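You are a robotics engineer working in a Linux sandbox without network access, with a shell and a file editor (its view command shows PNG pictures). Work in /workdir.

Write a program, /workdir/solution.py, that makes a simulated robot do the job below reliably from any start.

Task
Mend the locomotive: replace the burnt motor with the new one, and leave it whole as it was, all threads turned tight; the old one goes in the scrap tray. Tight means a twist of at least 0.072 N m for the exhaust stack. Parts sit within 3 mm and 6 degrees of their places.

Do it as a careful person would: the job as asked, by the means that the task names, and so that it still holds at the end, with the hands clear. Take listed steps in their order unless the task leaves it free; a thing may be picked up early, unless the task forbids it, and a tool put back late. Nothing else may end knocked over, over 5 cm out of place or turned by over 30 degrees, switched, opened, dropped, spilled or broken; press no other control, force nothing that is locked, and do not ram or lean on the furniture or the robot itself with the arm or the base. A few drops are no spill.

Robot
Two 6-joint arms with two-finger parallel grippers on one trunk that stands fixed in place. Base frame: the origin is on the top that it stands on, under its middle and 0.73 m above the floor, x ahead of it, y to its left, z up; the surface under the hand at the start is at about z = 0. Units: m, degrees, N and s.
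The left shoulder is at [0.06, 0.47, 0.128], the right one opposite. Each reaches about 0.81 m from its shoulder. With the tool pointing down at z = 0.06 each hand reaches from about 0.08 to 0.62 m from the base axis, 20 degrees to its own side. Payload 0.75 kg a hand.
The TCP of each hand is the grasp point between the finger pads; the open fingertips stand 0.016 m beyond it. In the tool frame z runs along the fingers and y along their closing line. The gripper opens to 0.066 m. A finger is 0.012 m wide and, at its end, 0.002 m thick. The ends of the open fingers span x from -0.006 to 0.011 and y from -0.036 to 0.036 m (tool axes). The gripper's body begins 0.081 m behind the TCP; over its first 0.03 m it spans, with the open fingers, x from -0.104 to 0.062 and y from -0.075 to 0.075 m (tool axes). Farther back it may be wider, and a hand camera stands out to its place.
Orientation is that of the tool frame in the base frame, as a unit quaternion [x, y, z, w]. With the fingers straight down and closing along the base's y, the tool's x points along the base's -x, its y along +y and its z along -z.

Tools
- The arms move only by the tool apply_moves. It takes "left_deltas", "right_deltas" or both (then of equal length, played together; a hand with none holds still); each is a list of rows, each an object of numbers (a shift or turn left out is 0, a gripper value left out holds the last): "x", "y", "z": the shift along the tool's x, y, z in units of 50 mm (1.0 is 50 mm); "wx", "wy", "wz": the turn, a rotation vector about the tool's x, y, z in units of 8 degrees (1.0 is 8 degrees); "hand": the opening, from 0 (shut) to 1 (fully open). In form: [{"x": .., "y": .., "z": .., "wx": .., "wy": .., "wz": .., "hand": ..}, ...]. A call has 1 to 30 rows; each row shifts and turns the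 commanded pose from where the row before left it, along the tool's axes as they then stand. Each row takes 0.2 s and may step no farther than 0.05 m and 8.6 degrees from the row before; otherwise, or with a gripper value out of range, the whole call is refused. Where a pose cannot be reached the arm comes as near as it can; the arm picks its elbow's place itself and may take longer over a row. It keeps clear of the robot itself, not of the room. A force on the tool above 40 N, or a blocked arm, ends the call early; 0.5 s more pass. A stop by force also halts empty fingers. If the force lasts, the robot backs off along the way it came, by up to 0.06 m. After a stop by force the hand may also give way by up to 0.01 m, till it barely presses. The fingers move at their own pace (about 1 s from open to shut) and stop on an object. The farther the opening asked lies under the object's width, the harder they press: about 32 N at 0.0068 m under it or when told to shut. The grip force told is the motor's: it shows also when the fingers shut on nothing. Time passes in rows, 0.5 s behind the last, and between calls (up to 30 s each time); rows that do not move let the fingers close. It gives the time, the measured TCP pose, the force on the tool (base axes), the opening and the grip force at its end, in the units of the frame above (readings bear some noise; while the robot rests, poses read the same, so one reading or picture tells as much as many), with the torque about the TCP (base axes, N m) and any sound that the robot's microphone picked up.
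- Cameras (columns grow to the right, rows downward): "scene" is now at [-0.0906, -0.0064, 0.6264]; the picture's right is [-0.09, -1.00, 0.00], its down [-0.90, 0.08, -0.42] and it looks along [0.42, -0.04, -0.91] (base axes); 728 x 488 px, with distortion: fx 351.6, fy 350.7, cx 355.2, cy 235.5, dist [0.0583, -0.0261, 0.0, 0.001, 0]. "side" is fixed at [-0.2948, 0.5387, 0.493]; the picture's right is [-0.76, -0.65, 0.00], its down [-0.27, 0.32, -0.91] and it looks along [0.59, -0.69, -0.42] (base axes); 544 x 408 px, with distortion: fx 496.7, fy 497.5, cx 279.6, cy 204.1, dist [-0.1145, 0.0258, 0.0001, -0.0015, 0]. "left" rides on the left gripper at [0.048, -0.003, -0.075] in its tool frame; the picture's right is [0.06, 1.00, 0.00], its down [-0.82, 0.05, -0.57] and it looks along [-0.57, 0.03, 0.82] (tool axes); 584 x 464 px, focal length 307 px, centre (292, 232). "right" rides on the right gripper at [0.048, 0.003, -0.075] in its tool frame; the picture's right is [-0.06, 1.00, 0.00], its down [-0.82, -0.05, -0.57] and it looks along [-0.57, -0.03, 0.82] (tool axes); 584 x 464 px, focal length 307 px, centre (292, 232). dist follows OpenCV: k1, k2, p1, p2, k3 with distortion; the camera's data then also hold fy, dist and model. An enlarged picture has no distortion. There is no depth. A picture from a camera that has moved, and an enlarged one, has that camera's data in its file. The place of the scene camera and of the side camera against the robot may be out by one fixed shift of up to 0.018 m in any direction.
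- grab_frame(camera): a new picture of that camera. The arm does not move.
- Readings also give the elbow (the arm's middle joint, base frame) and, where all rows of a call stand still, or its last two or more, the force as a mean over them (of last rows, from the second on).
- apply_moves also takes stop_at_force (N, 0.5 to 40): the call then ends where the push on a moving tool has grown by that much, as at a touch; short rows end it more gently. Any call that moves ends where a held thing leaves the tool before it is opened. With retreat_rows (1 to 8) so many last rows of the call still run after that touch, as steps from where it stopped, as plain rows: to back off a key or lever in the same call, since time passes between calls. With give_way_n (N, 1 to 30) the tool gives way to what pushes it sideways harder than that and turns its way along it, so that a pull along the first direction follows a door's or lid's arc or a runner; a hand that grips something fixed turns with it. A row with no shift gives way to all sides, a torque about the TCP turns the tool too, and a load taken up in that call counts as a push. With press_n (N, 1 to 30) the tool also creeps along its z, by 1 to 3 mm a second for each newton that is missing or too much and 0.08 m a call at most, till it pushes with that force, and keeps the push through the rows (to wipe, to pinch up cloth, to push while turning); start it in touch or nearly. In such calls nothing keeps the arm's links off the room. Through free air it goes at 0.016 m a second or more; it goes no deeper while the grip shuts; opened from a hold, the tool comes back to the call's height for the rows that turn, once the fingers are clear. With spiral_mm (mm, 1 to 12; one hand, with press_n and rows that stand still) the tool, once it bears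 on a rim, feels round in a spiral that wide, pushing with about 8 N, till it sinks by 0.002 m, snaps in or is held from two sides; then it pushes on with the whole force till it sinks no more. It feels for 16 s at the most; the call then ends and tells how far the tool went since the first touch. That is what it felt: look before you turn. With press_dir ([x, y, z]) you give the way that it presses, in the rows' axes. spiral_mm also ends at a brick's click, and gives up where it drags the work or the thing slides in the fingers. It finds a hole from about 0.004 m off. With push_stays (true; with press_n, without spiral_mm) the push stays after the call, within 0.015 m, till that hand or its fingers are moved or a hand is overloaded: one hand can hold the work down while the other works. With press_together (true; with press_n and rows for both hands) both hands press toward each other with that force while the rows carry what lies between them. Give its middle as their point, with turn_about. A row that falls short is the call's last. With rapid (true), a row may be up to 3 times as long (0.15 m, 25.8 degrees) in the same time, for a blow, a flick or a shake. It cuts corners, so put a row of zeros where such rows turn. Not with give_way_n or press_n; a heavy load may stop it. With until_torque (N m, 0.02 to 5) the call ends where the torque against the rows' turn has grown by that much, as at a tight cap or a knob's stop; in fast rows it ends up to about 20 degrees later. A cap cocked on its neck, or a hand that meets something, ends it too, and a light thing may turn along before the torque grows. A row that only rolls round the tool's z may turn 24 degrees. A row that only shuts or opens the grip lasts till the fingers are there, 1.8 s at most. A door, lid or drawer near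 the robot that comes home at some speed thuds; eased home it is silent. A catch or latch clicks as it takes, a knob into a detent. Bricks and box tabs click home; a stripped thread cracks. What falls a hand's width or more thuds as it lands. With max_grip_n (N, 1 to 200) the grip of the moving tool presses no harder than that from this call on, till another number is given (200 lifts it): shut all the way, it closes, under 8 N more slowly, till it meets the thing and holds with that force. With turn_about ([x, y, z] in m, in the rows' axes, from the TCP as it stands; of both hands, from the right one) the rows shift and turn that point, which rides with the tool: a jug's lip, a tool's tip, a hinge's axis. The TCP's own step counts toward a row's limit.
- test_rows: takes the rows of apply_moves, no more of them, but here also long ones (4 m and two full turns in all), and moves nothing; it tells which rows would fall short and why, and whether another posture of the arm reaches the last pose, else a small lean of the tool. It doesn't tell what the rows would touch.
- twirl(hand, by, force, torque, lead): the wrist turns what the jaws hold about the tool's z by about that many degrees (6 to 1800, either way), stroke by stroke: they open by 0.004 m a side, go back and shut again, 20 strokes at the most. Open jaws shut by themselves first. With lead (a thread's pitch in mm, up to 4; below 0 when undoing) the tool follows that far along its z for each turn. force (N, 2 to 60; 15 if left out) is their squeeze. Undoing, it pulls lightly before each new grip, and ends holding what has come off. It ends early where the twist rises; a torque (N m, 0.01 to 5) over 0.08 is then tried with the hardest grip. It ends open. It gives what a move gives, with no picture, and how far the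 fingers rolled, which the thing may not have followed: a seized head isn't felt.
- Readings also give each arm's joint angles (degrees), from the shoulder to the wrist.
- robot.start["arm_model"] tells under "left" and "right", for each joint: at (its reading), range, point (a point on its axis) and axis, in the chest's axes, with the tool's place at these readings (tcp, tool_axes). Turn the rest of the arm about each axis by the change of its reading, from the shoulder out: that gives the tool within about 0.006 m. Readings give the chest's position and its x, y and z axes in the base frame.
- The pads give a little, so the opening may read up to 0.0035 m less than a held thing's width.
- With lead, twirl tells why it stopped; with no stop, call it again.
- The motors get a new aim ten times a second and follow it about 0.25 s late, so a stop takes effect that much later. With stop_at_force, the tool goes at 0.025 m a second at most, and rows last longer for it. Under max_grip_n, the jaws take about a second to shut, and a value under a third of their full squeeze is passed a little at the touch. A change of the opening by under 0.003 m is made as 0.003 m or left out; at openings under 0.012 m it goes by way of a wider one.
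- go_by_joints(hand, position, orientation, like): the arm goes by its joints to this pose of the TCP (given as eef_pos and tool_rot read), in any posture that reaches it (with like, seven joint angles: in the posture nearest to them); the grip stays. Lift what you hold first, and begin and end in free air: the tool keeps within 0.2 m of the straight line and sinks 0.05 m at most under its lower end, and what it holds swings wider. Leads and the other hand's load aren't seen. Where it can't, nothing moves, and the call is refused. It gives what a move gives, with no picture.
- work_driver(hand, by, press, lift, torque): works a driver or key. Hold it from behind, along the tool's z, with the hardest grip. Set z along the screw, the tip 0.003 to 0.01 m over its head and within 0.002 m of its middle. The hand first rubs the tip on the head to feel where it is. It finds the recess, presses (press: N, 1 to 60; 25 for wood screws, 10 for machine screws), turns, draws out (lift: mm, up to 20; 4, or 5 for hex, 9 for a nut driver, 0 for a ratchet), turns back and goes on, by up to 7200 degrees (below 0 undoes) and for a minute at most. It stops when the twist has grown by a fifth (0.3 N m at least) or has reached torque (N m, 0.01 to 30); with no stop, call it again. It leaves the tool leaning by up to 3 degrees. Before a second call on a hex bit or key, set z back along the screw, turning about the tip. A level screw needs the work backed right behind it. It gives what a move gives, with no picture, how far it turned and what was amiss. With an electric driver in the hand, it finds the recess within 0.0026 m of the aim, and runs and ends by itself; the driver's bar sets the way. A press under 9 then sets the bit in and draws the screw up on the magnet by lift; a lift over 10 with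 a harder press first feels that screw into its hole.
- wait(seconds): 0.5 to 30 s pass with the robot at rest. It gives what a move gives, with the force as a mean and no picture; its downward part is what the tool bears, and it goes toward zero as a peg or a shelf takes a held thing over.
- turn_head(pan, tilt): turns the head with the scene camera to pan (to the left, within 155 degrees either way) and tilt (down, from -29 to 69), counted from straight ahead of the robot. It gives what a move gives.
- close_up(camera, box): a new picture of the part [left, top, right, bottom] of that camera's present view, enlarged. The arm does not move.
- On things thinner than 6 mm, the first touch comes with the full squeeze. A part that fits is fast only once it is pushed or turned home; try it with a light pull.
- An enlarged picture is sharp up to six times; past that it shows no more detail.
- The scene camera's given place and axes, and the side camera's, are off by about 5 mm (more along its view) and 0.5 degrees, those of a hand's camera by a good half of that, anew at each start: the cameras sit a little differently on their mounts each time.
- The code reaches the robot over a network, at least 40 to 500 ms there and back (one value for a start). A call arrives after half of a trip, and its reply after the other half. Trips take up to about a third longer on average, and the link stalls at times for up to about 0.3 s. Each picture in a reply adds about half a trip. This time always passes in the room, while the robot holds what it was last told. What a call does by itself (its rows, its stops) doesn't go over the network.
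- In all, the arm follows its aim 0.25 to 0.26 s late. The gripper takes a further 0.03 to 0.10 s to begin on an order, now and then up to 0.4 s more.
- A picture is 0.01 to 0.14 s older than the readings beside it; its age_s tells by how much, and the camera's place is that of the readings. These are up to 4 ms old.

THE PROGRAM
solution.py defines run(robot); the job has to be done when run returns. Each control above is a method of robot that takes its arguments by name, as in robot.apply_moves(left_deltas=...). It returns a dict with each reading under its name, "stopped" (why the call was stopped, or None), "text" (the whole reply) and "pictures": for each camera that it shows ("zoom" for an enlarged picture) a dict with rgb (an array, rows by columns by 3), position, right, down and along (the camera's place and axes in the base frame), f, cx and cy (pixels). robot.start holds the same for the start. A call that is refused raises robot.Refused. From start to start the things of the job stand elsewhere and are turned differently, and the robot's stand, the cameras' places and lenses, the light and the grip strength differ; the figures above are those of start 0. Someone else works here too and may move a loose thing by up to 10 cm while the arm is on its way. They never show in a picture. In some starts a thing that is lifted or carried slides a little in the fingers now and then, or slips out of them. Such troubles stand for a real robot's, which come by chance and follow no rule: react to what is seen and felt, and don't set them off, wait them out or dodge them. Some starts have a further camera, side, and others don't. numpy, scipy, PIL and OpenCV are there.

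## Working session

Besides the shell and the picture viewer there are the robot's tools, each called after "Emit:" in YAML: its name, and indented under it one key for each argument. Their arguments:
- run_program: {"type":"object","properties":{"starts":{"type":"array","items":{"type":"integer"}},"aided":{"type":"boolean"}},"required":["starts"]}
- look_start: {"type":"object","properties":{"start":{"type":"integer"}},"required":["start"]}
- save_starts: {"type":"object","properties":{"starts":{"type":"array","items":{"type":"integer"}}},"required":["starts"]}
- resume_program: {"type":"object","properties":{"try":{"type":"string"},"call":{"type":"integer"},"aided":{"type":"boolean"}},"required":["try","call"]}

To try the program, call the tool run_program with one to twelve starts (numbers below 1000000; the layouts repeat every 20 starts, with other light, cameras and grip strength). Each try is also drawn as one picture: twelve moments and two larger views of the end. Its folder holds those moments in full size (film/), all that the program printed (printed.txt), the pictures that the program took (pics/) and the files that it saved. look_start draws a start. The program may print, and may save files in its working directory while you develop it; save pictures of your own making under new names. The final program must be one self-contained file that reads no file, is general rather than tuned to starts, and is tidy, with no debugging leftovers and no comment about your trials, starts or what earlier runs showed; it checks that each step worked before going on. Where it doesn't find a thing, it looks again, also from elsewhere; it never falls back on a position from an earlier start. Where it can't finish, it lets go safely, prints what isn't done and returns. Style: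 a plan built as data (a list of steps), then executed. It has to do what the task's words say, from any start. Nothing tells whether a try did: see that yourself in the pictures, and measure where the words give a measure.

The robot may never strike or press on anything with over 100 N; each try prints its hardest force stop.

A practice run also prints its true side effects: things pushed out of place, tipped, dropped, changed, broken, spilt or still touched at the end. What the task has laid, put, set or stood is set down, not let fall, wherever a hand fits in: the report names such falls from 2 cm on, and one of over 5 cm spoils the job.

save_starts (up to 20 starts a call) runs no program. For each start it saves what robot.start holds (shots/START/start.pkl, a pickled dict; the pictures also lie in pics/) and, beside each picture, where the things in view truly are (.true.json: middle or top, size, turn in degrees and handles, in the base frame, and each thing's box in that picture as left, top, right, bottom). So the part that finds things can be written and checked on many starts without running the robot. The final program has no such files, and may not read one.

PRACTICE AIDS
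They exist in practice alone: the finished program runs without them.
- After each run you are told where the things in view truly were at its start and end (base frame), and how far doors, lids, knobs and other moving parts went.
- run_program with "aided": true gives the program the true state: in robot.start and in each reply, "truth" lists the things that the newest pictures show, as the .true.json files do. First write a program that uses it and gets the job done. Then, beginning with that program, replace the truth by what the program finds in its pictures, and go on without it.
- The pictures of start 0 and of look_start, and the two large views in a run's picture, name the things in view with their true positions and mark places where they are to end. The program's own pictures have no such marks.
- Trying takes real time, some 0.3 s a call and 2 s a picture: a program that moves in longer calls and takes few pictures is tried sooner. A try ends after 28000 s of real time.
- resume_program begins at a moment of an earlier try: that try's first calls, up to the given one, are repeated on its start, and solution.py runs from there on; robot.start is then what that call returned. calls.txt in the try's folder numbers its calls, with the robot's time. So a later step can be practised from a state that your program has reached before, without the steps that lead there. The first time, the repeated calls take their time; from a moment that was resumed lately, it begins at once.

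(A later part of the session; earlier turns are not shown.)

View /workdir/runs/039_start45/film.png

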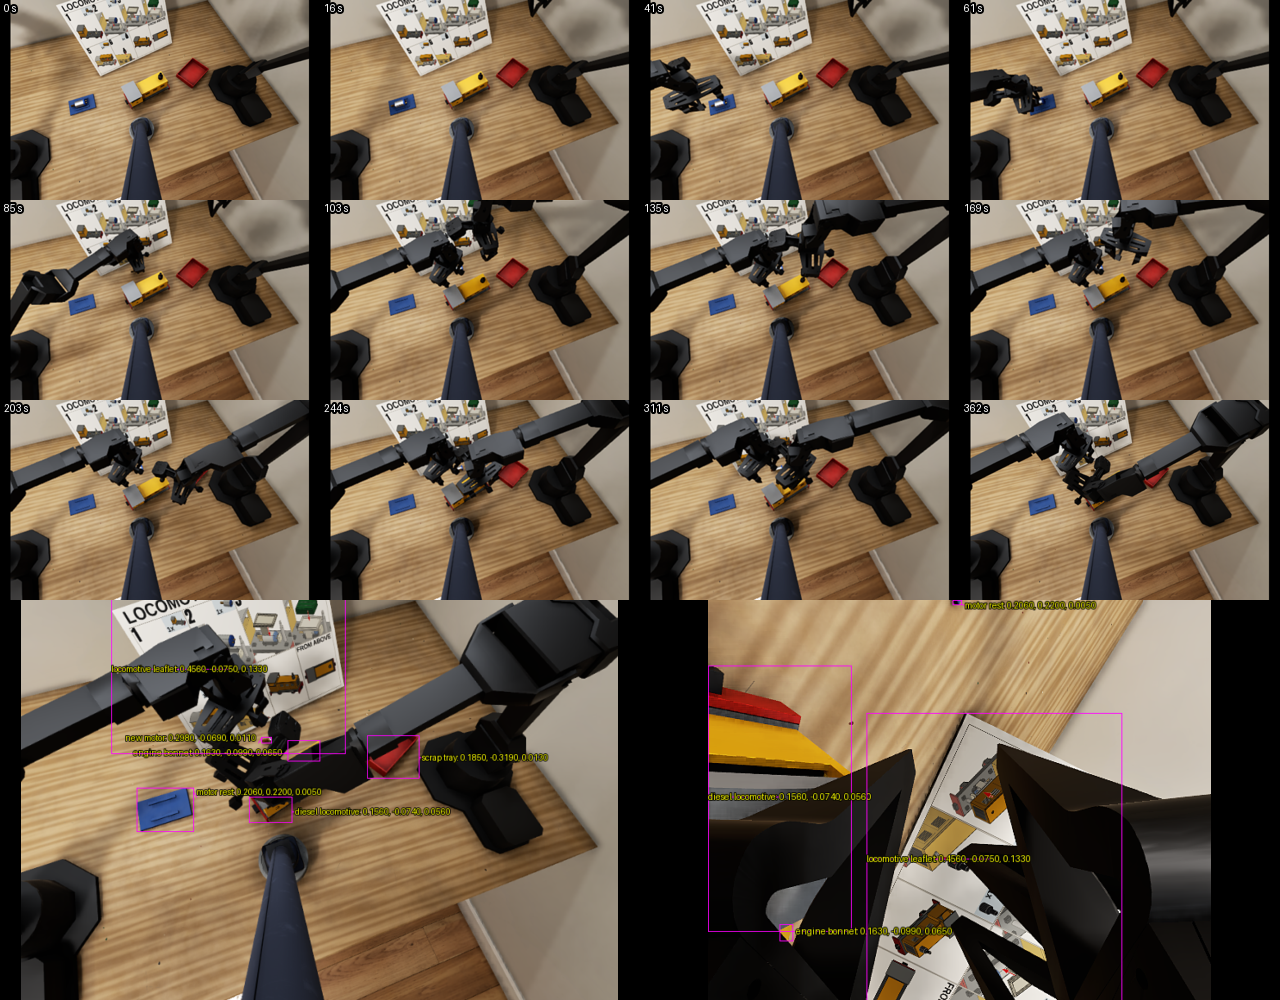

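```bash
cd /workdir; ls; wc -l src/*.py; cat src/e_arm.py
```

```text
__pycache__
dev
ls_starts.py
pics
runs
shots
solution.py
src
start0
  106 src/a_geom.py
  126 src/b_shape.py
  307 src/c_vision.py
  230 src/d_things.py
  356 src/e_arm.py
  106 src/f_bench.py
  719 src/g_job.py
 1950 total
# ----------------------------------------------------------------------------------- arms

JOINTS = [0, 1, 3, 4, 5, 6]
FRICTION_PLAY = np.radians([0.2, 1.1, 0.35, 0.22, 0.3, 0.22])
BIAS_SPREAD = np.radians([1.0, 1.0, 1.2, 2.0, 2.0, 3.0, 1.5, 2.0, 4.0, 4.0])
MOUNT_SPREAD = np.r_[np.array([0.6, 0.15, 0.3]) * MM, np.radians([0.4, 0.4, 0.4])]
UPPER_ARM = 0.3
STILL = {"x": 0.0}


class Link:
    """The robot, its newest readings, and whether a catch has been heard."""

    def __init__(self, robot):
        self.robot, self.reading, self.snapped = robot, robot.start, False

    def call(self, name, **arguments):
        try:
            reply = getattr(self.robot, name)(**arguments)
        except self.robot.Refused as refusal:
            raise Trouble(f"{name} was refused: {refusal}") from refusal
        if "left_eef_pos" in reply:
            self.reading = reply
        heard = reply["text"].partition("heard:")[2].partition("\n")[0]
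        self.snapped |= "snap" in heard or "click" in heard
        return reply

    def picture(self, camera, window=None):
        if window is None:
            return self.call("grab_frame", camera=camera)["pictures"][camera]
        return self.call("close_up", camera=camera, box=[float(side) for side in window])["pictures"]["zoom"]

    def framed(self, camera, points, margin):
        """A picture of just the part of the view that holds these points, given in the camera's frame."""
        whole = self.robot.start["pictures"][camera]
        size = np.array(whole["rgb"].shape[1::-1])
        depth = np.maximum(points[:, 2:], 0.02)
        pixel = points[:, :2] / depth * whole["f"] + [whole["cx"], whole["cy"]]
        pad = margin / depth * whole["f"]
        low, high = np.clip((pixel - pad).min(0), 0, size), np.clip((pixel + pad).max(0), 0, size)
        half = size / 2 * max(((high - low) / size).max(), 0.25)
        if half[0] > 0.45 * size[0]:
            return self.picture(camera)
        middle = np.clip((low + high) / 2, half, size - half)
        return self.picture(camera, np.r_[middle - half, middle + half])


class Arm:
    """One arm: where its tool truly is, and moves that allow for the friction in its joints."""

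    def __init__(self, link, side):
        self.link, self.side = link, side
        start = link.robot.start
        model, chest = start["arm_model"][side], np.array(start["chest position"]).round(3)
        self.home = np.radians(model["at"])[JOINTS]
        self.limits = np.radians(model["range"])[JOINTS]
        self.pivots, self.axes = np.array(model["point"])[JOINTS] + chest, unit(np.array(model["axis"])[JOINTS])
        self.sense = np.sign(self.axes[0, 2])
        self.home_tool = pose(model["tcp"] + chest, Rotation.from_matrix(np.transpose(model["tool_axes"])).as_matrix())
        self.mount = inv(self.home_tool) @ told_camera(start["pictures"][side])
        self.bias, self.calibrated = np.zeros(len(BIAS_SPREAD)), False
        self.lag = np.array([-FRICTION_PLAY, FRICTION_PLAY])
        self.q = self.home
        self.read()
        self.aim = self.q

    def __getitem__(self, name):
        return self.link.reading[f"{self.side}_{name}"]

    @property
    def width(self):
        return self["gripper_width"]

    @property
    def tool(self):
        return self.true_tool(self.q)

    def bearing(self, T):
        """The heading from the shoulder to a pose."""
        away = T[:2, 3] - self.pivots[0, :2]
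        return np.degrees(np.arctan2(away[1], away[0]))

    def span(self, T):
        return norm(T[:2, 3] - self.pivots[0, :2])

    def drawn_in(self, T, span):
        """The pose moved straight toward the shoulder till it is that far from it."""
        return shifted(T, *(self.pivots[0, :2] - T[:2, 3]) * (1 - span / self.span(T)))

    def chain(self, q):
        """The tool's pose at these joint angles, with each joint's axis and pivot."""
        T, axes, pivots = np.eye(4), [], []
        turns = Rotation.from_rotvec(self.axes * (q - self.home)[:, None]).as_matrix()
        for turn, axis, pivot in zip(turns, self.axes, self.pivots):
            axes.append(T[:3, :3] @ axis)
            pivots.append(T[:3, :3] @ pivot + T[:3, 3])
            T = T @ pose(pivot - turn @ pivot, turn)
        return T @ self.home_tool, np.array(axes), np.array(pivots)

    def bend(self, q, bias):
        """How far the joints truly stand from their readings: fixed offsets and sag under the hand's weight."""
        _, axes, pivots = self.chain(q)
        lever = np.cross(pivots[5] - pivots, axes)[:, 2]
        return bias[:6] + np.r_[0, bias[6:], 0] * lever

    def true_tool(self, q, bias=None):
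        return self.chain(q + self.bend(q, self.bias if bias is None else bias))[0]

    def solve(self, target, q):
        """Joint angles near q that put the tool's reading at the target, and how far they miss it."""
        for _ in range(40):
            T, axes, pivots = self.chain(q)
            miss = np.r_[target[:3, 3] - T[:3, 3], Rotation.from_matrix(target[:3, :3] @ T[:3, :3].T).as_rotvec()]
            if abs(miss).max() < 1e-5:
                break
            J = np.c_[np.cross(axes, T[:3, 3] - pivots), axes].T
            step = np.linalg.solve(J.T @ J + 1e-5 * np.eye(6), J.T @ miss)
            q = q + step * min(1, 0.4 / abs(step).max())
        return q, abs(miss).max()

    def joints_for(self, target, near=None):
        """The readings at which the tool truly is at the target, or None if it is out of reach."""
        bearing = self.bearing(target)
        usual = np.radians([self.sense * bearing, 10, 70, 0, 100, self.sense * wrap(bearing - heading(target) - 180)])
        q, miss = self.solve(target, usual if near is None else near)
        if near is None:
            q[5] = np.radians(wrap(np.degrees(q[5])))
        q = q - self.bend(q - self.bend(q, self.bias), self.bias)
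        inside = (q > self.limits[:, 0] + 0.03).all() and (q < self.limits[:, 1] - 0.03).all()
        return q if miss < 1e-3 and inside and q[2] > 0.2 and q[4] > 0.3 and self.elbow_out(q) < 0.108 else None

    def joints_at(self, target, near=None):
        q = self.joints_for(target, near)
        if q is None:
            raise Trouble(f"the {self.side} hand cannot reach that far")
        return q

    def elbow_out(self, q):
        """How far the elbow stands out toward the wall on the robot's right."""
        return -UPPER_ARM * np.sin(q[1]) * np.sin(q[0]) * (self.side == "right")

    def reaches(self, T):
        """Whether the tool can be at this pose with room to spare in the joints."""
        q = self.joints_for(T)
        return q is not None and abs(q[5]) < 2.9 and q[2] > 0.33 and 0.45 < q[4] < 2.1 and self.elbow_out(q) < 0.098

    def gets_to(self, T):
        """Whether the tool can come down to this pose from above."""
        return (self.reaches(T) and self.reaches(shifted(T, z=0.035))
                and self.reaches(self.stretched(shifted(T, z=0.14))))

    def elbow_room(self, obstacles, T):
        """How near the obstacles come to the arm's links when the hand is over T."""
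        shoulder = pose(self.pivots[0] * [1, 1, 0], spin("z", self.bearing(T)))
        return clearance(obstacles, shoulder, [box(0, self.span(T), -0.03, 0.03, 0.16, 0.5)])

    def stretched(self, T):
        """The pose itself if it is in reach, else with the fingers leaning as far outward or inward as it takes."""
        across = spin("z", self.bearing(T))[:, 1]
        leaning = (pose(T[:3, 3], Rotation.from_rotvec(across * angle).as_matrix() @ T[:3, :3])
                   for angle in sorted(np.arange(-15, 16) * 0.04, key=abs))
        return next((A for A in leaning if self.reaches(A)), T)

    def read(self):
        told = pose(self["eef_pos"], Rotation.from_quat(self["tool_rot"]).as_matrix())
        self.q = self.solve(told, np.radians(self["joint angles"])[JOINTS])[0]

    def call(self, name, **arguments):
        reply = self.link.call(name, **arguments)
        self.read()
        return reply

    def send(self, rows, **options):
        stopped = self.call("apply_moves", **{f"{self.side}_deltas": rows}, **options)["stopped"]
        if stopped:
            self.aim = self.q
        return stopped

    def line(self, q, target, pace):
        """Poses a row apart from these joint angles to the target: round the shoulder, the wrist turning as it can."""
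        here, end = self.true_tool(q), self.joints_at(target)
        distance, angle = gap(here, target)
        angle = max(angle, np.degrees(abs(end - q)[[0, 3, 5]].sum()))
        count = int(np.ceil(max(distance / pace, angle / min(7.0, 600 * pace), 1e-3)))
        shoulder, sweep = self.pivots[0], wrap(self.bearing(target) - self.bearing(here))
        start, stop = here[:3, 3] - shoulder, spin("z", -sweep) @ (target[:3, 3] - shoulder)
        return [pose(shoulder + spin("z", sweep * t) @ (start + t * (stop - start)),
                     self.true_tool(q + t * (end - q))[:3, :3]) for t in np.arange(1, count + 1) / count]

    def path(self, targets, pace):
        """Joint angles through the targets, with a pause at each corner."""
        path = [self.q]
        for target in targets:
            path += path[1:][-1:]
            for T in self.line(path[-1], target, pace):
                q = self.joints_for(T, path[-1])
                path.append(self.joints_at(self.stretched(T), path[-1]) if q is None else q)
        return path

    def aim_at(self, aims, rest=0, opening=None, **options):
        """Sends the motors' aim through these joint angles. Tells why the call was stopped, if it was."""
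        poses = [self.chain(q)[0] for q in [self.aim, *aims]]
        rows = [row for A, B in zip(poses, poses[1:]) for row in rows_between(A, B)] + [STILL] * rest
        if opening is not None:
            rows[0] = dict(rows[0], hand=float(opening / FULL_OPENING))
        self.aim = aims[-1]
        for k in range(0, len(rows), 30):
            stopped = self.send(rows[k:k + 30], **options)
            if stopped:
                return stopped
        return None

    def follow(self, path, opening=None, learn=True):
        """Leads each joint along the path by what its friction takes, and learns that from where it ends."""
        mark, way, aims = path[0].copy(), np.zeros(6), []
        for q, ahead in zip(path, path[1:] + path[-1:]):
            moving = abs(ahead - mark) > np.radians(0.02)
            turned = moving & (np.sign(ahead - mark) != way)
            way[moving], mark[moving] = np.sign(ahead - mark)[moving], ahead[moving]
            if q is not path[0] or turned.any():
                aims.append(q + np.select([way < 0, way > 0], self.lag, self.lag.mean(0)))
        stopped = self.aim_at(aims + aims[-1:] * 2 + [path[-1] + self.lag.mean(0)], opening=opening)
        if stopped:
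            raise Trouble(f"the {self.side} hand was stopped: {stopped}")
        if learn:
            short = np.clip(path[-1] - self.q, -FRICTION_PLAY, FRICTION_PLAY) * (way != 0)
            self.lag += short * np.where([way < 0, way > 0], 0.7, 0.35)
            play = np.clip((self.lag[1] - self.lag[0]) / 2, 0.4 * FRICTION_PLAY, 2 * FRICTION_PLAY)
            self.lag = self.lag.mean(0) + [-play, play]

    def relax(self):
        """Puts each joint's aim midway in its play, where it neither pushes nor creeps."""
        self.aim_at([self.q + self.lag.mean(0)])

    def go(self, *targets, pace=0.03, opening=None, learn=True):
        self.follow(self.path(targets, pace), opening, learn)

    def settle(self, target, within, depth=0.0):
        """Creeps till the point at that depth along the fingers is about within that distance of its place."""
        point = np.array([0, 0, depth])
        for slack in within + np.arange(20) * 0.08 * MM:
            miss, angle = carry(target, point) - carry(self.tool, point), gap(self.tool, target)[1]
            if angle > 1.0 + slack / MM / 3 or norm(miss) > 5 * MM:
                self.go(target, pace=0.003)
            elif norm(miss[:2]) > slack or abs(miss[2]) > slack + 1 * MM:
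                T, axes, pivots = self.chain(self.q)
                turns = np.linalg.solve(np.cross(axes, carry(T, point) - pivots)[:3].T, miss)
                self.aim_at([self.aim + np.r_[0.7 * turns, 0, 0, 0]])
            else:
                return
        raise Trouble(f"the {self.side} hand does not get to its place")

    def nodded(self, q, drop):
        """The joint angles at which the shoulder alone has lowered the tool by about so much."""
        return q + np.eye(6)[1] * drop / norm(self.chain(q)[0][:2, 3] - self.pivots[1, :2])

    def bear_down(self, step):
        """Nods the shoulder's aim down by a step. Tells how far the tool sank and what it then bears."""
        height = self.tool[2, 3]
        if self.aim_at([self.nodded(self.aim, step)], rest=3):
            raise Trouble(f"the {self.side} hand met something hard")
        return height - self.tool[2, 3], self["mean force"][2]

    def lower(self, most):
        """Lowers the tool by the shoulder alone till it is held up."""
        floor = self.tool[2, 3] - most
        self.aim_at([np.where(np.arange(6) == 1, self.q + self.lag[1], self.aim)], rest=3)
        free, stalled = self["mean force"][2], 0
        while self.tool[2, 3] > floor:
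            sank, load = self.bear_down(2 * MM)
            free, stalled = (min(free + 0.5, load), 0) if sank > 1 * MM else (free, stalled + 1)
            if stalled >= 5 or load > free + (7 if stalled >= 2 else 13):
                return
        raise Trouble(f"the {self.side} hand met nothing to set its load on")

    def press(self, most):
        """Bears down harder and harder till a catch snaps in, or the fingers slide; tells whether one did."""
        floor = self.tool[2, 3] - 4 * MM
        for _ in range(16):
            if self.link.snapped or self.bear_down(2 * MM)[1] > most or self.tool[2, 3] < floor:
                break
        return self.link.snapped

    def roll(self, to, step=20.0, **options):
        """Rolls the wrist to that many degrees, counted clockwise from above. Tells whether a twist ended it."""
        end = np.r_[self.aim[:5], np.radians(to) * self.sense]
        count = int(np.ceil(np.degrees(abs(end[5] - self.aim[5])) / step + 1e-6))
        rows = [{"wz": float(np.degrees(end[5] - self.aim[5]) * self.sense / count / 8)}] * count
        self.aim = end
        stopped = self.send(rows, **options)
        if stopped and "torque" not in stopped:
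            raise Trouble(f"the {self.side} hand was stopped: {stopped}")
        return bool(stopped)

    def wring(self, enough):
        """Rolls on by small steps till the twist is enough; tells whether it has come to that."""
        twists = [0.0] * 3
        for to in np.arange(np.degrees(self.aim[5]) * self.sense + 3, 170, 2)[:16]:
            self.roll(to)
            twists.append(self["torque"][2])
            if np.mean(twists[-3:]) > enough:
                return True
        return False

    def open(self, opening):
        self.send([{"hand": float(opening / FULL_OPENING)}])

    def shut(self, force):
        if self.send([{"hand": 0.0}, STILL], max_grip_n=force):
            self.send([{"hand": 0.0}, STILL], max_grip_n=force)

    def view(self, points=None, margin=0.012):
        """A picture from the hand's camera, enlarged round these points of the base frame."""
        if points is None:
            picture = self.link.picture(self.side)
        else:
            picture = self.link.framed(self.side, carry(inv(self.tool @ self.mount), points), margin)
        return View(picture, self.tool @ self.mount)

    def screen(self):
        return fingers(self.width), self.tool, 0.7 * MM

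    def find_camera(self):
        """Finds how the camera sits on its mount from where the open fingers show."""
        view = View(self.link.picture(self.side), self.mount)
        fit = view.locate(finger_edges(self.width), np.eye(4), spread(3, 3, 0.3, 0.3))
        if fit.score > 0.85:
            self.mount = inv(fit.pose) @ self.mount
        return fit.score > 0.85

    def calibrate(self, sightings, mount, unsure):
        """Learns the joints' offsets and the camera's seat from (joints, pose seen) of one thing on the table."""
        seen = self.true_tool(sightings[-1][0]) @ self.mount @ sightings[-1][1]

        def parts(x):
            stand = pose(np.r_[seen[:2, 3] + x[16:18], 0], spin("z", heading(seen) + np.degrees(x[18])))
            return x[:10], FINGERTIPS @ twist(x[10:16]) @ inv(FINGERTIPS) @ mount, stand

        def misfit(x):
            bias, camera, stand = parts(x)
            misses = [untwist(inv(stand) @ self.true_tool(q, bias) @ camera @ T) / unsure for q, T in sightings]
            return np.concatenate(misses + [x[:10] / BIAS_SPREAD, x[10:16] / MOUNT_SPREAD])

        found = least_squares(misfit, np.r_[self.bias, np.zeros(9)], loss="soft_l1", f_scale=2.0, x_scale=0.01)
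        self.bias, self.mount, stand = parts(found.x)
        return stand, np.sqrt(np.mean(found.fun ** 2))


def rows_between(A, B):
    distance, angle = gap(A, B)
    count = int(np.ceil(max(distance / 0.048, angle / 8.3, 1e-3)))
    steps = [untwist(inv(blend(A, B, k / count)) @ blend(A, B, (k + 1) / count)) for k in range(count)]
    return [dict(zip(("x", "y", "z", "wx", "wy", "wz"), np.r_[v[:3] / 0.05, np.degrees(v[3:]) / 8].tolist()))
            for v in steps]
```

```bash
cd /workdir; cat src/g_job.py
```

```text
# ------------------------------------------------------------------------------------ job

WILD, ROUGH, FAIR, FINE = spread(12, 6, 2, 4), spread(10, 3.5, 1, 4), spread(4, 4, 3, 3), spread(1.5, 1, 0.4, 0.7)
IN_FINGERS = np.r_[np.array([2.5, 0.5, 2.5]) * MM, np.radians([1.0, 4.0, 0.8])]
SLID = IN_FINGERS * [3, 1, 3, 1, 4, 1]
SEATED, UNSEATED, MOVED = spread(1, 1.2, 0.8, 1.5), spread(2, 2.5, 5, 3), spread(20, 1.5, 0.7, 6)
VANTAGE = {LOCO: (0.03, 0.18), TRAY: (0.04, 0.16), REST: (0.02, 0.14), BONNET: (0.01, 0.13)}
REACH = (0.21, 0.59)
FARTHEST = 0.69
SWING = 150
STROKE_LEAD = 0.8 * MM


class Job:
    def __init__(self, robot):
        self.link, self.bench = Link(robot), Bench()
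        self.arms = [Arm(self.link, side) for side in ("right", "left")]
        self.arm, self.held, self.in_hand, self.width = self.arms[0], None, None, None

    # Moving about

    def bulk(self):
        """The room that the hand takes with what it holds, in the tool's frame."""
        if self.held:
            return hand_boxes(self.arm.width) + [carry(self.in_hand, SHAPES[self.held].corners)]
        return hand_boxes(FULL_OPENING)

    def roomy(self, T):
        return self.arm.joints_for(T) is not None and clearance(self.bench.obstacles(), T, self.bulk()) > 0.012

    def way_to(self, target, reach):
        """Up, over whatever stands between, and down, swinging within that reach of the shoulder; a part is
        carried slowly and no higher than it takes. Gives how much that crowds the tall things, and the path."""
        arm, things, bulk, height = self.arm, self.bench.things(4 * MM), self.bulk(), 0.0
        floor, pace = (0.035, 0.015) if self.held else (0.07, 0.03)
        margin = 0.009 if self.held and arm is self.arms[0] else 0.022
        here, q = arm.tool, arm.q
        bends = [arm.stretched(arm.drawn_in(T, reach)) for T in (here, target) if arm.span(T) > reach]
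        for corner in bends + [target]:
            for T in [arm.true_tool(q)] + arm.line(q, corner, 0.008):
                A = shifted(T, z=max(0, height - T[2, 3]))
                while lowest(A, bulk) < floor or clearance(things, A, bulk) < margin:
                    A = shifted(A, z=5 * MM)
                    height = A[2, 3]
            q = arm.joints_at(corner)
        over = [arm.stretched(shifted(T, z=max(0, height - T[2, 3])))
                for T in (here, *bends, target) if T[2, 3] < height or T is not here and T is not target]
        path = arm.path(over + [target], pace)
        room = np.array([clearance(self.bench.tall(), arm.true_tool(q), bulk) for q in path])
        return np.maximum(np.clip(0.8 * min(room[0], room[-1]), 4 * MM, 0.02) - room, 0).sum(), path

    def travel(self, target, opening=None):
        ways = []
        for reach in (1, 0.4, 0.34, 0.28, 0.23):
            with suppress(Trouble):
                ways.append(self.way_to(target, reach))
            if ways and ways[-1][0] == 0:
                break
        if not ways:
            raise Trouble(f"the {self.arm.side} hand cannot get there")
        self.arm.follow(min(ways, key=first)[1], opening)

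    def withdraw(self):
        place = self.arm.pivots[0] * [1, 0.85, 0] + [0.22, 0, 0.26]
        target = pose(place, pointing_down(self.arm.bearing(pose(place))))
        if gap(self.arm.tool, target)[0] > 0.03:
            self.travel(target, opening=None if self.held else FULL_OPENING)

    def use(self, arm):
        if arm is not self.arm:
            self.withdraw()
            self.arm = arm
        if not arm.calibrated:
            self.calibrate()

    def nearer_arm(self, T):
        return min(self.arms, key=lambda arm: arm.span(T))

    def worker(self):
        """The arm that reaches every seat of the locomotive."""
        for arm in self.arms:
            if all(arm.gets_to(self.bench.seat(name) @ part.grip.pose) for name, part in PARTS.items()):
                return arm
        raise Trouble("neither hand reaches all of the locomotive")

    # Finding things

    def note(self, name, fit):
        """Keeps a convincing fit; a thing that looks the same from both ends keeps its heading."""
        if not convincing(fit):
            return False
        T, before = fit.pose, self.bench.at.get(name)
        if name == STACK:
            T = T @ pose(turn=spin("z", -heading(inv(before) @ T)))
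        elif name in (*ALIKE_AT_BOTH_ENDS, BONNET) and before is not None:
            T = facing_as(before, T)
        self.bench.move(name, T)
        return True

    def screen(self, view, name):
        """Tells the view what may stand in front of the thing."""
        view.screens = self.bench.screens(but=name) + [arm.screen() for arm in self.arms]
        if self.held not in (None, name):
            view.screens.append((SHAPES[self.held], self.arm.tool @ self.in_hand, 1.5 * MM))
        return view

    def sight(self, name, *unsure, view=None):
        """Looks for a thing about where it was, with the hand's camera; given a second spread, also farther off."""
        shape, guess = self.bench.shape(name), self.bench.at[name]
        view = view or self.arm.view(carry(guess, shape.corners), 0.006 + 2.5 * unsure[-1][0])
        guess = level(guess) if lean(guess) < 3 else guess
        return self.note(name, self.screen(view, name).verify(shape, guess, *(in_axes(guess, axes) for axes in unsure)))

    def sweep(self, name, view):
        place = self.bench.at[name][:3, 3] * [1, 1, 0]
        return self.note(name, self.screen(view, name).sweep(self.bench.shape(name), place, 0.11))

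    def search(self, name):
        """Looks for a thing round where it was, with the scene camera, which tells its height poorly."""
        self.withdraw()
        place, camera = self.bench.at[name][:3, 3], told_camera(self.link.picture("scene"))
        found = self.sweep(name, View(self.link.framed("scene", carry(inv(camera), [place]), 0.14)))
        self.bench.move(name, shifted(self.bench.at[name], z=place[2] - self.bench.at[name][2, 3]))
        return found

    def vantage(self, name):
        """A place for the hand from which a thing shows well, past the bonnet if that is held."""
        back, height = VANTAGE.get(name, (0.0, 0.095))
        sides = (-0.75, 0.75) if self.held == BONNET else (0,)
        for turn, z, side in product((0, 180, 90, -90), (height, height + 0.04), sides):
            T = level(self.bench.at[name]) @ pose(turn=spin("z", turn))
            T = self.arm.stretched(T @ pose([back + z - height, side * z, z], pointing_down(180)))
            if self.roomy(T):
                return T
        raise Trouble(f"the {self.arm.side} hand cannot get over the {name}")

    def find(self, name):
        """Brings the hand over a thing and sees where it is, looking farther afield if it has moved."""
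        for _ in range(0 if name in self.bench.astray else 4):
            before = self.bench.at[name]
            self.travel(self.vantage(name), opening=None if self.held else FULL_OPENING)
            self.check_hold()
            if self.sight(name, ROUGH if self.arm.calibrated else WILD) or self.sweep(name, self.arm.view()):
                distance, angle = gap(before, self.bench.at[name])
                if distance < 0.02 and angle < 15:
                    return
            elif not self.search(name):
                break
        if name not in PARTS or not self.hunt(name):
            raise Trouble(f"the {name} was not found")

    def views_of(self, name, T, height, radius):
        """Pictures of the place where a part may lie at T, from three sides that give a clear view."""
        if self.arm.span(T) > FARTHEST:
            self.use(self.nearer_arm(T))
        arm, probe = self.arm, carry(T, SHAPES[name].skin(SHAPES[name].size / 5))
        stands, headings = [], []

        def drawback(stand):
            return stand[0] + sum(max(0, 1 - abs(wrap(stand[1] - yaw)) / 100) for yaw in headings)

        for yaw, z in product(range(0, 360, 30), (height, height + 0.04)):
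            A = arm.stretched(pose(probe.mean(0), spin("z", yaw)) @ pose([0.013 - 0.47 * z, 0, z], pointing_down(0)))
            if self.roomy(A):
                hidden = self.bench.hidden((A @ arm.mount)[:3, 3], probe, name).mean()
                stands.append((hidden + 2 * z + 0.3 * abs(wrap(yaw - arm.bearing(T))) / 180, yaw, A))
        for _ in stands[:3]:
            _, yaw, A = min(stands, key=drawback)
            headings.append(yaw)
            self.travel(A, opening=FULL_OPENING)
            yield self.screen(arm.view(probe, radius), name)

    def spots(self, name, views):
        """Poses of a part where its colour shows in the views: the likeliest, by their strength and nearness."""
        shape, (colour, radius), last, found = SHAPES[name], LOOSE[name].spot, self.bench.at[name][:3, 3], []
        for view in views:
            eye = view.camera[:3, 3]
            view.screens = self.bench.lookalikes(colour, name) + [arm.screen() for arm in self.arms]
            for strength, place in sorted(view.blobs(colour, radius, self.bench.paper), key=first)[-5:]:
                foot = self.bench.surface(eye, place, name)
                place = foot + (eye - foot) * shape.middle[2] / (eye - foot)[2]
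                found.append((-strength / (1 + (norm((place - last)[:2]) / 0.25) ** 2),
                              shifted(shape.laid(-Z), *place[:2], foot[2])))
        return [T for _, T in sorted(found, key=first)[:8]]

    def leads(self, name):
        """Where to look for a lost part: where it was, where its colour shows near there, on the deck, farther off."""
        yield self.bench.at[name]
        yield from self.spots(name, self.views_of(name, self.bench.at[name], 0.21, 0.5))
        yield self.bench.seat(name)
        for x in (-0.015, 0.06):
            yield self.bench.seat(name) @ pose([x, 0, 0] - PARTS[name].seat[:3, 3] * X)
        self.stand_clear()
        yield from self.spots(name, [View(self.link.picture("scene"))])

    def study(self, name, lead):
        """Looks closely at one place. Tells how well the part fits there, and how it then lies."""
        shape, rests = SHAPES[name], [side for _, *sides in LOOSE[name].rests for side in sides]
        views, T, score = [], lead, 0.0
        for view in self.views_of(name, lead, 0.08 + 0.6 * shape.size, 0.5 * shape.size):
            views.append(view)
            rival = view.tumbled(shape, T if score > 0.6 else lead, rests).pose
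            _, T, score = max((agreement(views, shape, A) for A in (T, rival)), key=first)
        if score > 0.45:
            turns = [shape.turned(spin("xz", turn)) for turn in product(range(0, 360, 30), (0, 180))]
            _, T, score = max((agreement(views, shape, T @ turn) for turn in turns), key=first)
        return score, T

    def hunt(self, name):
        """Finds a lost part, however it lies; the more places are tried, the less it takes to convince."""
        self.bench.lose(name)
        last, places, best = self.bench.at[name], [], (0.0, None)
        for lead in self.leads(name):
            if all(norm(lead[:3, 3] - place) > 0.2 * SHAPES[name].size for place in places):
                places.append(lead[:3, 3])
                best = max(best, self.study(name, lead), key=first)
                if best[0] > max(0.8 - 0.03 * len(places), 0.58):
                    self.bench.put(name, facing_as(last, best[1]) if name in ALIKE_AT_BOTH_ENDS else best[1])
                    return True
        return False

    def survey(self):
        """Clears the view, and finds the things and the leaflet with the scene camera."""
        self.stand_clear()
        for pan in (None, 0, 25, -25):
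            if pan is not None:
                self.link.call("turn_head", pan=pan, tilt=60)
            view = View(self.link.picture("scene"))
            for name, colour, height in ((LOCO, "yellow", 0.07), (TRAY, "red", 0.01), (REST, "blue", 0.006)):
                for place in [p for p in view.patches(colour, height) if 0 < p[0] < 0.65 and abs(p[1]) < 0.55][:3]:
                    if name not in self.bench.at:
                        self.note(name, self.screen(view, name).sweep(self.bench.shape(name), place, 0.04))
            if all(name in self.bench.at for name in (LOCO, TRAY, REST)):
                break
        else:
            raise Trouble("the locomotive, the tray and the motor's rest were not all found")
        view.screens = self.bench.screens(margin=8 * MM)
        self.bench.paper = view.paper_foot()
        for name in (TRAY, REST):
            T = self.bench.at[name]
            if abs(wrap(heading(T) - self.nearer_arm(T).bearing(T))) < 90:
                self.bench.at[name] = T @ HALF_TURN
        self.bench.at[NEW_MOTOR] = shifted(self.bench.at[REST], z=6 * MM)
        self.search(NEW_MOTOR)

    def calibrate(self):
        """Learns how the arm's readings are out, from looks at one thing with the wrist turned this way and that."""
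        arm = self.arm
        marks = (LOCO, REST, TRAY) if arm is self.arms[0] else (REST, LOCO, TRAY)
        name = min(marks, key=lambda name: max(arm.span(self.bench.at[name]), REACH[1]))
        unsure = spread(0.5, 0.5, 0.25, 0.2) if name == LOCO else spread(0.6, 0.8, 0.5, 0.2)
        arm.find_camera()
        mount, sightings, expected = arm.mount, [], self.bench.at[name]
        self.find(name)
        for roll, back, side, rise in ((0, 0, 0, 0.02), (-70, 0, 0.03, 0), (0, 0.06, 0, 0), (70, 0, -0.03, 0),
                                       (-70, 0.03, -0.03, 0.02), (70, 0.03, 0.03, 0.02), (0, 0.04, 0.04, 0.04)):
            T = self.bench.at[name]
            T = pose(T[:3, 3] * [1, 1, 0], spin("z", arm.bearing(T))) @ pose([-back, side, VANTAGE[name][1] + rise])
            T = T @ pose(turn=spin("z", roll)) @ pose([-0.02, 0, 0], pointing_down(0))
            if not self.roomy(T):
                continue
            self.travel(T)
            if not self.sight(name, WILD):
                sightings = []
                self.find(name)
                continue
            sightings.append((arm.q, inv(arm.tool @ arm.mount) @ self.bench.at[name]))
            stand, misfit = arm.calibrate(sightings, mount, unsure)
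            self.bench.move(name, stand)
            if len(sightings) >= 4 and misfit < 0.3 * len(sightings):
                arm.calibrated = True
                if gap(expected, stand)[0] < 0.035:
                    self.bench.move(name, pose(expected[:3, 3] * [1, 1, 0], stand[:3, :3]))
                    self.bench.shift((stand - expected)[:3, 3] * [1, 1, 0])
                return
        raise Trouble(f"the {arm.side} arm could not be set true")

    # Handling parts

    def gripping(self):
        return self.arm.width > self.width - 5 * MM

    def check_hold(self, view=None):
        """Makes sure that the part is still in the fingers; given a view, sees how it sits in them."""
        name = self.held
        if name and not self.gripping():
            raise Trouble(f"the {name} slipped out of the fingers")
< truncated lines 288-363 >
...     self.arm.shut(PARTS[name].squeeze)
        if abs(self.arm.width + 1 * MM - width) > 3 * MM:
            self.bench.lose(name)
            raise Trouble(f"the fingers did not close on the {name}")

    def comes_off(self):
        """Pulls lightly at the held part and tells whether the locomotive stays behind; if not, lets it down again."""
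        start, stand, before = self.arm.tool, self.bench.at[LOCO], self.over_seat()
        self.arm.go(shifted(start, z=0.011), pace=0.003, learn=False)
        free = self.sight(LOCO, spread(2, 4, 2, 1)) and self.over_seat() > before + 4 * MM
        self.bench.move(LOCO, stand)
        if not free:
            self.arm.go(start, pace=0.003, learn=False)
            self.bench.fit(self.held)
            self.held = None
        return free

    def lift(self):
        self.arm.go(self.arm.stretched(shifted(self.arm.tool, z=0.02)), pace=0.006)
        self.bench.astray.discard(self.held)
        self.check_hold(self.arm.view())

    def pick(self, name, rather):
        """Takes a part up, with that arm if it can."""
        arm = self.arm if name in self.bench.astray else self.choose(name, rather)[0]
        for _ in self.arms:
            self.use(arm)
            self.find(self.bench.owner(name))
            arm, lie, grip = self.choose(name, rather)
            if arm is self.arm:
                break
        else:
            raise Trouble(f"the {name} has moved out of the {self.arm.side} hand's reach")
        if name not in self.bench.fitted:
            self.bench.put(name, lie)
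            if not grip:
                self.nudge(name)
        if not grip:
            raise Trouble(f"neither hand can get at the {name}")
        self.reach_for(name, grip)
        self.grasp(name, grip.width)
        aside = self.bench.from_under(name)
        self.hold(name, grip)
        if aside.any():
            arm.go(shifted(arm.tool, *aside + 2 * MM * Z), pace=0.003, learn=False)
        if name not in (CLIP, STACK) or gap(self.bench.seat(name), arm.tool @ self.in_hand)[0] > 0.01:
            arm.go(shifted(arm.tool, z=0.011), pace=0.003, learn=False)
        elif not self.comes_off():
            raise Trouble(f"the {name} does not come off")
        self.lift()

    def fetch(self, name, arm=None):
        """Gets a part well into a hand (that arm's, if one is named); if need be, puts it down and takes it anew."""
        for _ in range(6):
            self.pick(name, arm or self.arm)
            if arm in (None, self.arm) and self.well_held():
                return
            self.park(arm or self.arm)
        raise Trouble(f"the {name} does not come to sit well in the hand")

    def release(self):
        arm, name, self.held = self.arm, self.held, None
        arm.relax()
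        self.bench.put(name, arm.tool @ self.in_hand)
        arm.open(opening_for(self.width))
        arm.go(shifted(arm.tool, *way_out(arm.tool, carry(self.bench.at[name], SHAPES[name].corners))), pace=0.008)

    def set_down(self, place):
        T, corners = self.arm.stretched(shifted(place @ inv(self.in_hand), z=0.009)), [SHAPES[self.held].corners]
        self.travel(shifted(T, z=lowest(place, corners) + 0.009 - lowest(T @ self.in_hand, corners)))
        self.check_hold()
        self.arm.lower(0.03)
        self.release()

    def free_spot(self, corners, hands):
        """A clear place near at hand for a part with these corners, and for each (arm, tool pose) at it."""
        obstacles, here, boxes, spots = self.bench.obstacles(), self.arm.tool, hand_boxes(opening_for(self.width)), []
        (_, giving), (taker, taking) = hands
        for x, y in product(np.arange(0.02, 0.55, 0.015), np.arange(-0.44, 0.45, 0.015)):
            spans = [arm.span(pose([x, y, 0])) for arm, _ in hands]
            if REACH[0] < min(spans) and max(spans) < REACH[1]:
                cost = abs(norm([x, y] - here[:2, 3]) - 0.04) + 3 * max(0, max(spans) - 0.48)
                spots += [(cost + 0.0005 * abs(wrap(yaw + heading(giving) - heading(here))), x, y, yaw)
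                          for yaw in range(0, 360, 30)]

        def rooms(T):
            yield clearance(obstacles, T, [corners]) - 0.008
            for arm, tool in hands:
                yield clearance(obstacles, T @ tool, boxes)
                yield arm.elbow_room(obstacles, T)
                yield clearance(obstacles, shifted(T @ tool, z=0.14), boxes)
            yield REACH[1] + 0.008 - taker.span(T)
            yield float(all(arm.gets_to(T @ tool) for arm, tool in hands))
            yield float(taker.gets_to(taker.drawn_in(T @ taking, taker.span(T @ taking) - 0.012)))

        best, most = None, 0.008
        for _, x, y, yaw in sorted(spots):
            T = pose([x, y, 0], spin("z", yaw))
            if all(room > most for room in rooms(T)):
                best, most = T, min(rooms(T))
                if most > 0.027:
                    break
        if best is None:
            raise Trouble(f"there is no room to put the {self.held} down")
        return best

    def park(self, taker):
        """Puts the held part on the table, as near to upright as the grip allows, where that arm can take it again."""
        name, grip = self.held, Grip(inv(self.in_hand), self.width)
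        _, lie, rest = best_rest(name, grip)
        _, twin, again = (ways_to_take(name, rest) or [(0, lie, grip)])[0]
        hands = [(self.arm, lie @ grip.pose), (taker, twin @ again.pose)]
        spot = self.free_spot(carry(rest, SHAPES[name].corners), hands)
        self.set_down(spot @ lie)
        if lean(lie) > 3:
            self.bench.put(name, spot @ rest)
            self.bench.lose(name)

    def offer(self):
        """Lowers the held part by sight till it rests in its seat."""
        arm, name = self.arm, self.held
        entry = PARTS[name].entry

        def at_height(height):
            return self.bench.seat(name) @ pose([0, 0, height]) @ inv(self.in_hand)

        def hover():
            return arm.true_tool(arm.nodded(arm.joints_at(at_height(entry - 1 * MM), arm.q), -4.5 * MM))

        def look():
            view = arm.view()
            self.check_hold(view)
            if not self.well_held():
                raise Trouble(f"the {name} has slid in the fingers")
            if not self.sight(LOCO, FINE, view=view) and name != BONNET:
                raise Trouble("the locomotive is not where it was")

        if name == BONNET:
            self.find(LOCO)
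            self.travel(at_height(0.085) @ pose([0.003, 0, 0]))
            arm.settle(at_height(0.085) @ pose([0.003, 0, 0]), 1.5 * MM)
            arm.go(at_height(0.047) @ pose([0.003, 0, 0]), pace=0.006)
            look()
            arm.settle(at_height(0.036), 1 * MM, 0.04)
        else:
            self.travel(at_height(0.03))
            look()
        for slack in (0, 0.4 * MM, 0.8 * MM):
            arm.go(hover(), pace=0.005)
            look()
            arm.settle(hover(), 0.5 * MM, self.in_hand[2, 3])
            arm.lower(entry + 0.012)
            self.check_hold(arm.view())
            if self.over_seat() < PARTS[name].proud + slack:
                return
        raise Trouble(f"the {name} does not go into its seat")

    def confirm(self, name, slack=0.0):
        """Sees whether the part sits in its seat, or at most that much higher; tells how high."""
        self.bench.put(name, shifted(self.bench.seat(name), z=slack / 2))
        self.bench.lose(name)
        self.travel(self.vantage(LOCO), opening=FULL_OPENING)
        view = self.arm.view(carry(self.bench.at[LOCO], SHAPES[LOCO].corners))
        if not self.sight(LOCO, FINE, view=view):
            raise Trouble("the locomotive is not where it was")
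        if not self.sight(name, SEATED, UNSEATED, view=view):
            raise Trouble(f"the {name} does not show at its place")
        rise = np.clip(self.bench.at[name][2, 3] - self.bench.seat(name)[2, 3], 0, slack)
        distance, angle = gap(shifted(self.bench.seat(name), z=rise), self.bench.at[name])
        if distance > 2.5 * MM or angle > 4:
            raise Trouble(f"the {name} does not sit right")
        self.bench.fit(name)
        return rise

    def regrip(self, name, roll, rise):
        """Opens round a part that is so far up its thread, rolls the wrist to that angle and shuts again."""
        arm, seat, grip = self.arm, self.bench.seat(name), PARTS[name].grip
        arm.open(opening_for(grip.width))
        arm.roll(roll)
        arm.settle(seat @ pose([0, 0, rise], spin("z", heading(arm.tool) - heading(seat))) @ grip.pose, 1.2 * MM)
        self.grasp(name, grip.width)

    def make_ready(self, name):
        """Fits again what belongs under a part, if that has had to come out."""
        for below in BUILD[:BUILD.index(name)]:
            if below not in self.bench.fitted:
                self.fit(below)

    # The steps

    def bring_near(self, name):
        worker = self.worker()
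        if self.choose(name, worker)[0] is not worker:
            self.pick(name, worker)
            self.park(worker)

    def unscrew(self, name):
        if name not in self.bench.fitted:
            return
        grip = PARTS[name].grip
        self.use(self.worker())
        self.find(LOCO)
        self.reach_for(name, grip)
        for stroke in range(12):
            self.regrip(name, SWING, min(stroke / 6, 1) * THREAD_LENGTH)
            self.arm.roll(-SWING)
            if stroke >= 6:
                self.bench.put(name, self.arm.tool @ inv(grip.pose))
                self.hold(name, grip)
                if self.comes_off():
                    break
        else:
            raise Trouble(f"the {name} does not come off")
        self.lift()
        self.park(self.arm)

    def lay_aside(self, name):
        if name in self.bench.fitted:
            self.pick(name, self.worker())
            self.park(self.arm)

    def scrap(self, name):
        def berth():
            return level(self.bench.at[TRAY]) @ pose([0.007, 0, 0.004])

        over = berth() @ PARTS[name].grip.pose
        self.use(next((arm for arm in self.arms if arm.gets_to(over)), self.nearer_arm(over)))
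        self.find(TRAY)
        self.fetch(name, self.arm)
        self.travel(self.arm.stretched(shifted(berth() @ inv(self.in_hand), z=0.045)))
        if not self.sight(TRAY, FINE, MOVED):
            self.find(TRAY)
        self.set_down(berth())
        self.find(name)
        middle = SHAPES[name].middle
        if (abs(carry(inv(berth()) @ self.bench.at[name], middle) - middle) > [0.03, 0.025, 0.008]).any():
            raise Trouble(f"the {name} does not lie in the tray")
        self.bench.astray.discard(name)

    def fit(self, name):
        self.make_ready(name)
        self.fetch(name, self.worker())
        self.link.snapped = False
        self.offer()
        home = name != CLIP or self.arm.press(34)
        self.release()
        if not home:
            self.bench.lose(name)
            raise Trouble(f"the {name} does not snap home")
        self.confirm(name)

    def screw_on(self, name):
        if name not in self.bench.fitted:
            self.make_ready(name)
            self.fetch(name, self.worker())
            self.offer()
            self.release()
        arm, grip, idle = self.arm, PARTS[name].grip, [0.03]
        rise = self.confirm(name, THREAD_LENGTH)
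        self.reach_for(name, Grip(shifted(grip.pose, z=rise), grip.width))
        for stroke in range(12):
            self.regrip(name, -SWING, max(rise - stroke * STROKE_LEAD, 0))
            if not arm.roll(SWING - 25, step=11, until_torque=0.05):
                idle.append(arm["torque"][2])
            elif arm.wring(np.median(idle) + 0.1):
                break
        else:
            raise Trouble(f"the {name} does not come tight")
        arm.open(opening_for(grip.width))
        self.confirm(name)

    def stand_clear(self):
        for arm in self.arms[::-1]:
            self.arm = arm
            self.withdraw()

    # When something goes wrong

    def empty_hand(self):
        """Notes a part that has slipped out, puts down one that is still held, and opens the fingers."""
        arm, name = self.arm, self.held
        arm.call("wait", seconds=1)
        if name and not self.gripping():
            arm.shut(PARTS[name].squeeze)
            self.bench.astray.add(name)
            self.width = arm.width
            if arm.width < 2 * MM:
                T = arm.tool @ self.in_hand
                place = carry(T, SHAPES[name].middle)
                foot = self.bench.surface(place, place * [1, 1, 0], name)
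                self.bench.put(name, shifted(SHAPES[name].laid(-Z, T[:3, :3]), *foot))
                self.held = None
        if self.held:
            self.park(arm)
        else:
            arm.relax()
            arm.open(min(FULL_OPENING, arm.width + 0.014))

    def recover(self):
        """Empties the hand, stands each part that has gone astray on the table again, and checks the locomotive."""
        self.empty_hand()
        if self.arm is self.arms[0] and self.arm.calibrated:
            self.find(LOCO)
        for name in sorted(self.bench.astray):
            self.fetch(name)
            self.park(self.arm)
        if NEW_MOTOR in self.bench.fitted and STACK not in self.bench.fitted:
            self.use(self.worker())
            self.confirm(self.bench.fitted[-1])

    def give_up(self):
        """Puts down what is held and takes the hands away, as far as that can be done."""
        for action in (self.empty_hand, self.stand_clear):
            try:
                action()
            except Trouble as trouble:
                print(f"While stopping, {trouble}.")


PLAN = [
    ("find the things", Job.survey),
    ("put the new motor within reach", Job.bring_near, NEW_MOTOR),
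    ("unscrew the exhaust stack", Job.unscrew, STACK),
    ("lift off the bonnet", Job.lay_aside, BONNET),
    ("lift out the battery pack", Job.lay_aside, BATTERY),
    ("pull off the motor clip", Job.lay_aside, CLIP),
    ("put the burnt motor in the scrap tray", Job.scrap, OLD_MOTOR),
    ("fit the new motor", Job.fit, NEW_MOTOR),
    ("press the motor clip home", Job.fit, CLIP),
    ("fit the battery pack", Job.fit, BATTERY),
    ("fit the bonnet", Job.fit, BONNET),
    ("screw the exhaust stack on tight", Job.screw_on, STACK),
    ("take the hands away", Job.stand_clear),
]
TRIES = 8


def attempt(job, title, step, *things):
    for tried in range(TRIES):
        try:
            if tried:
                job.recover()
            step(job, *things)
            return True
        except Trouble as trouble:
            print(f"Trying to {title}: {trouble}.")
    return False


def run(robot):
    job = Job(robot)
    for done, entry in enumerate(PLAN):
        if not attempt(job, *entry):
            job.give_up()
            print("Not done: " + "; ".join(title for title, *_ in PLAN[done:]) + ".")
            return
    print("The locomotive is mended.")
```

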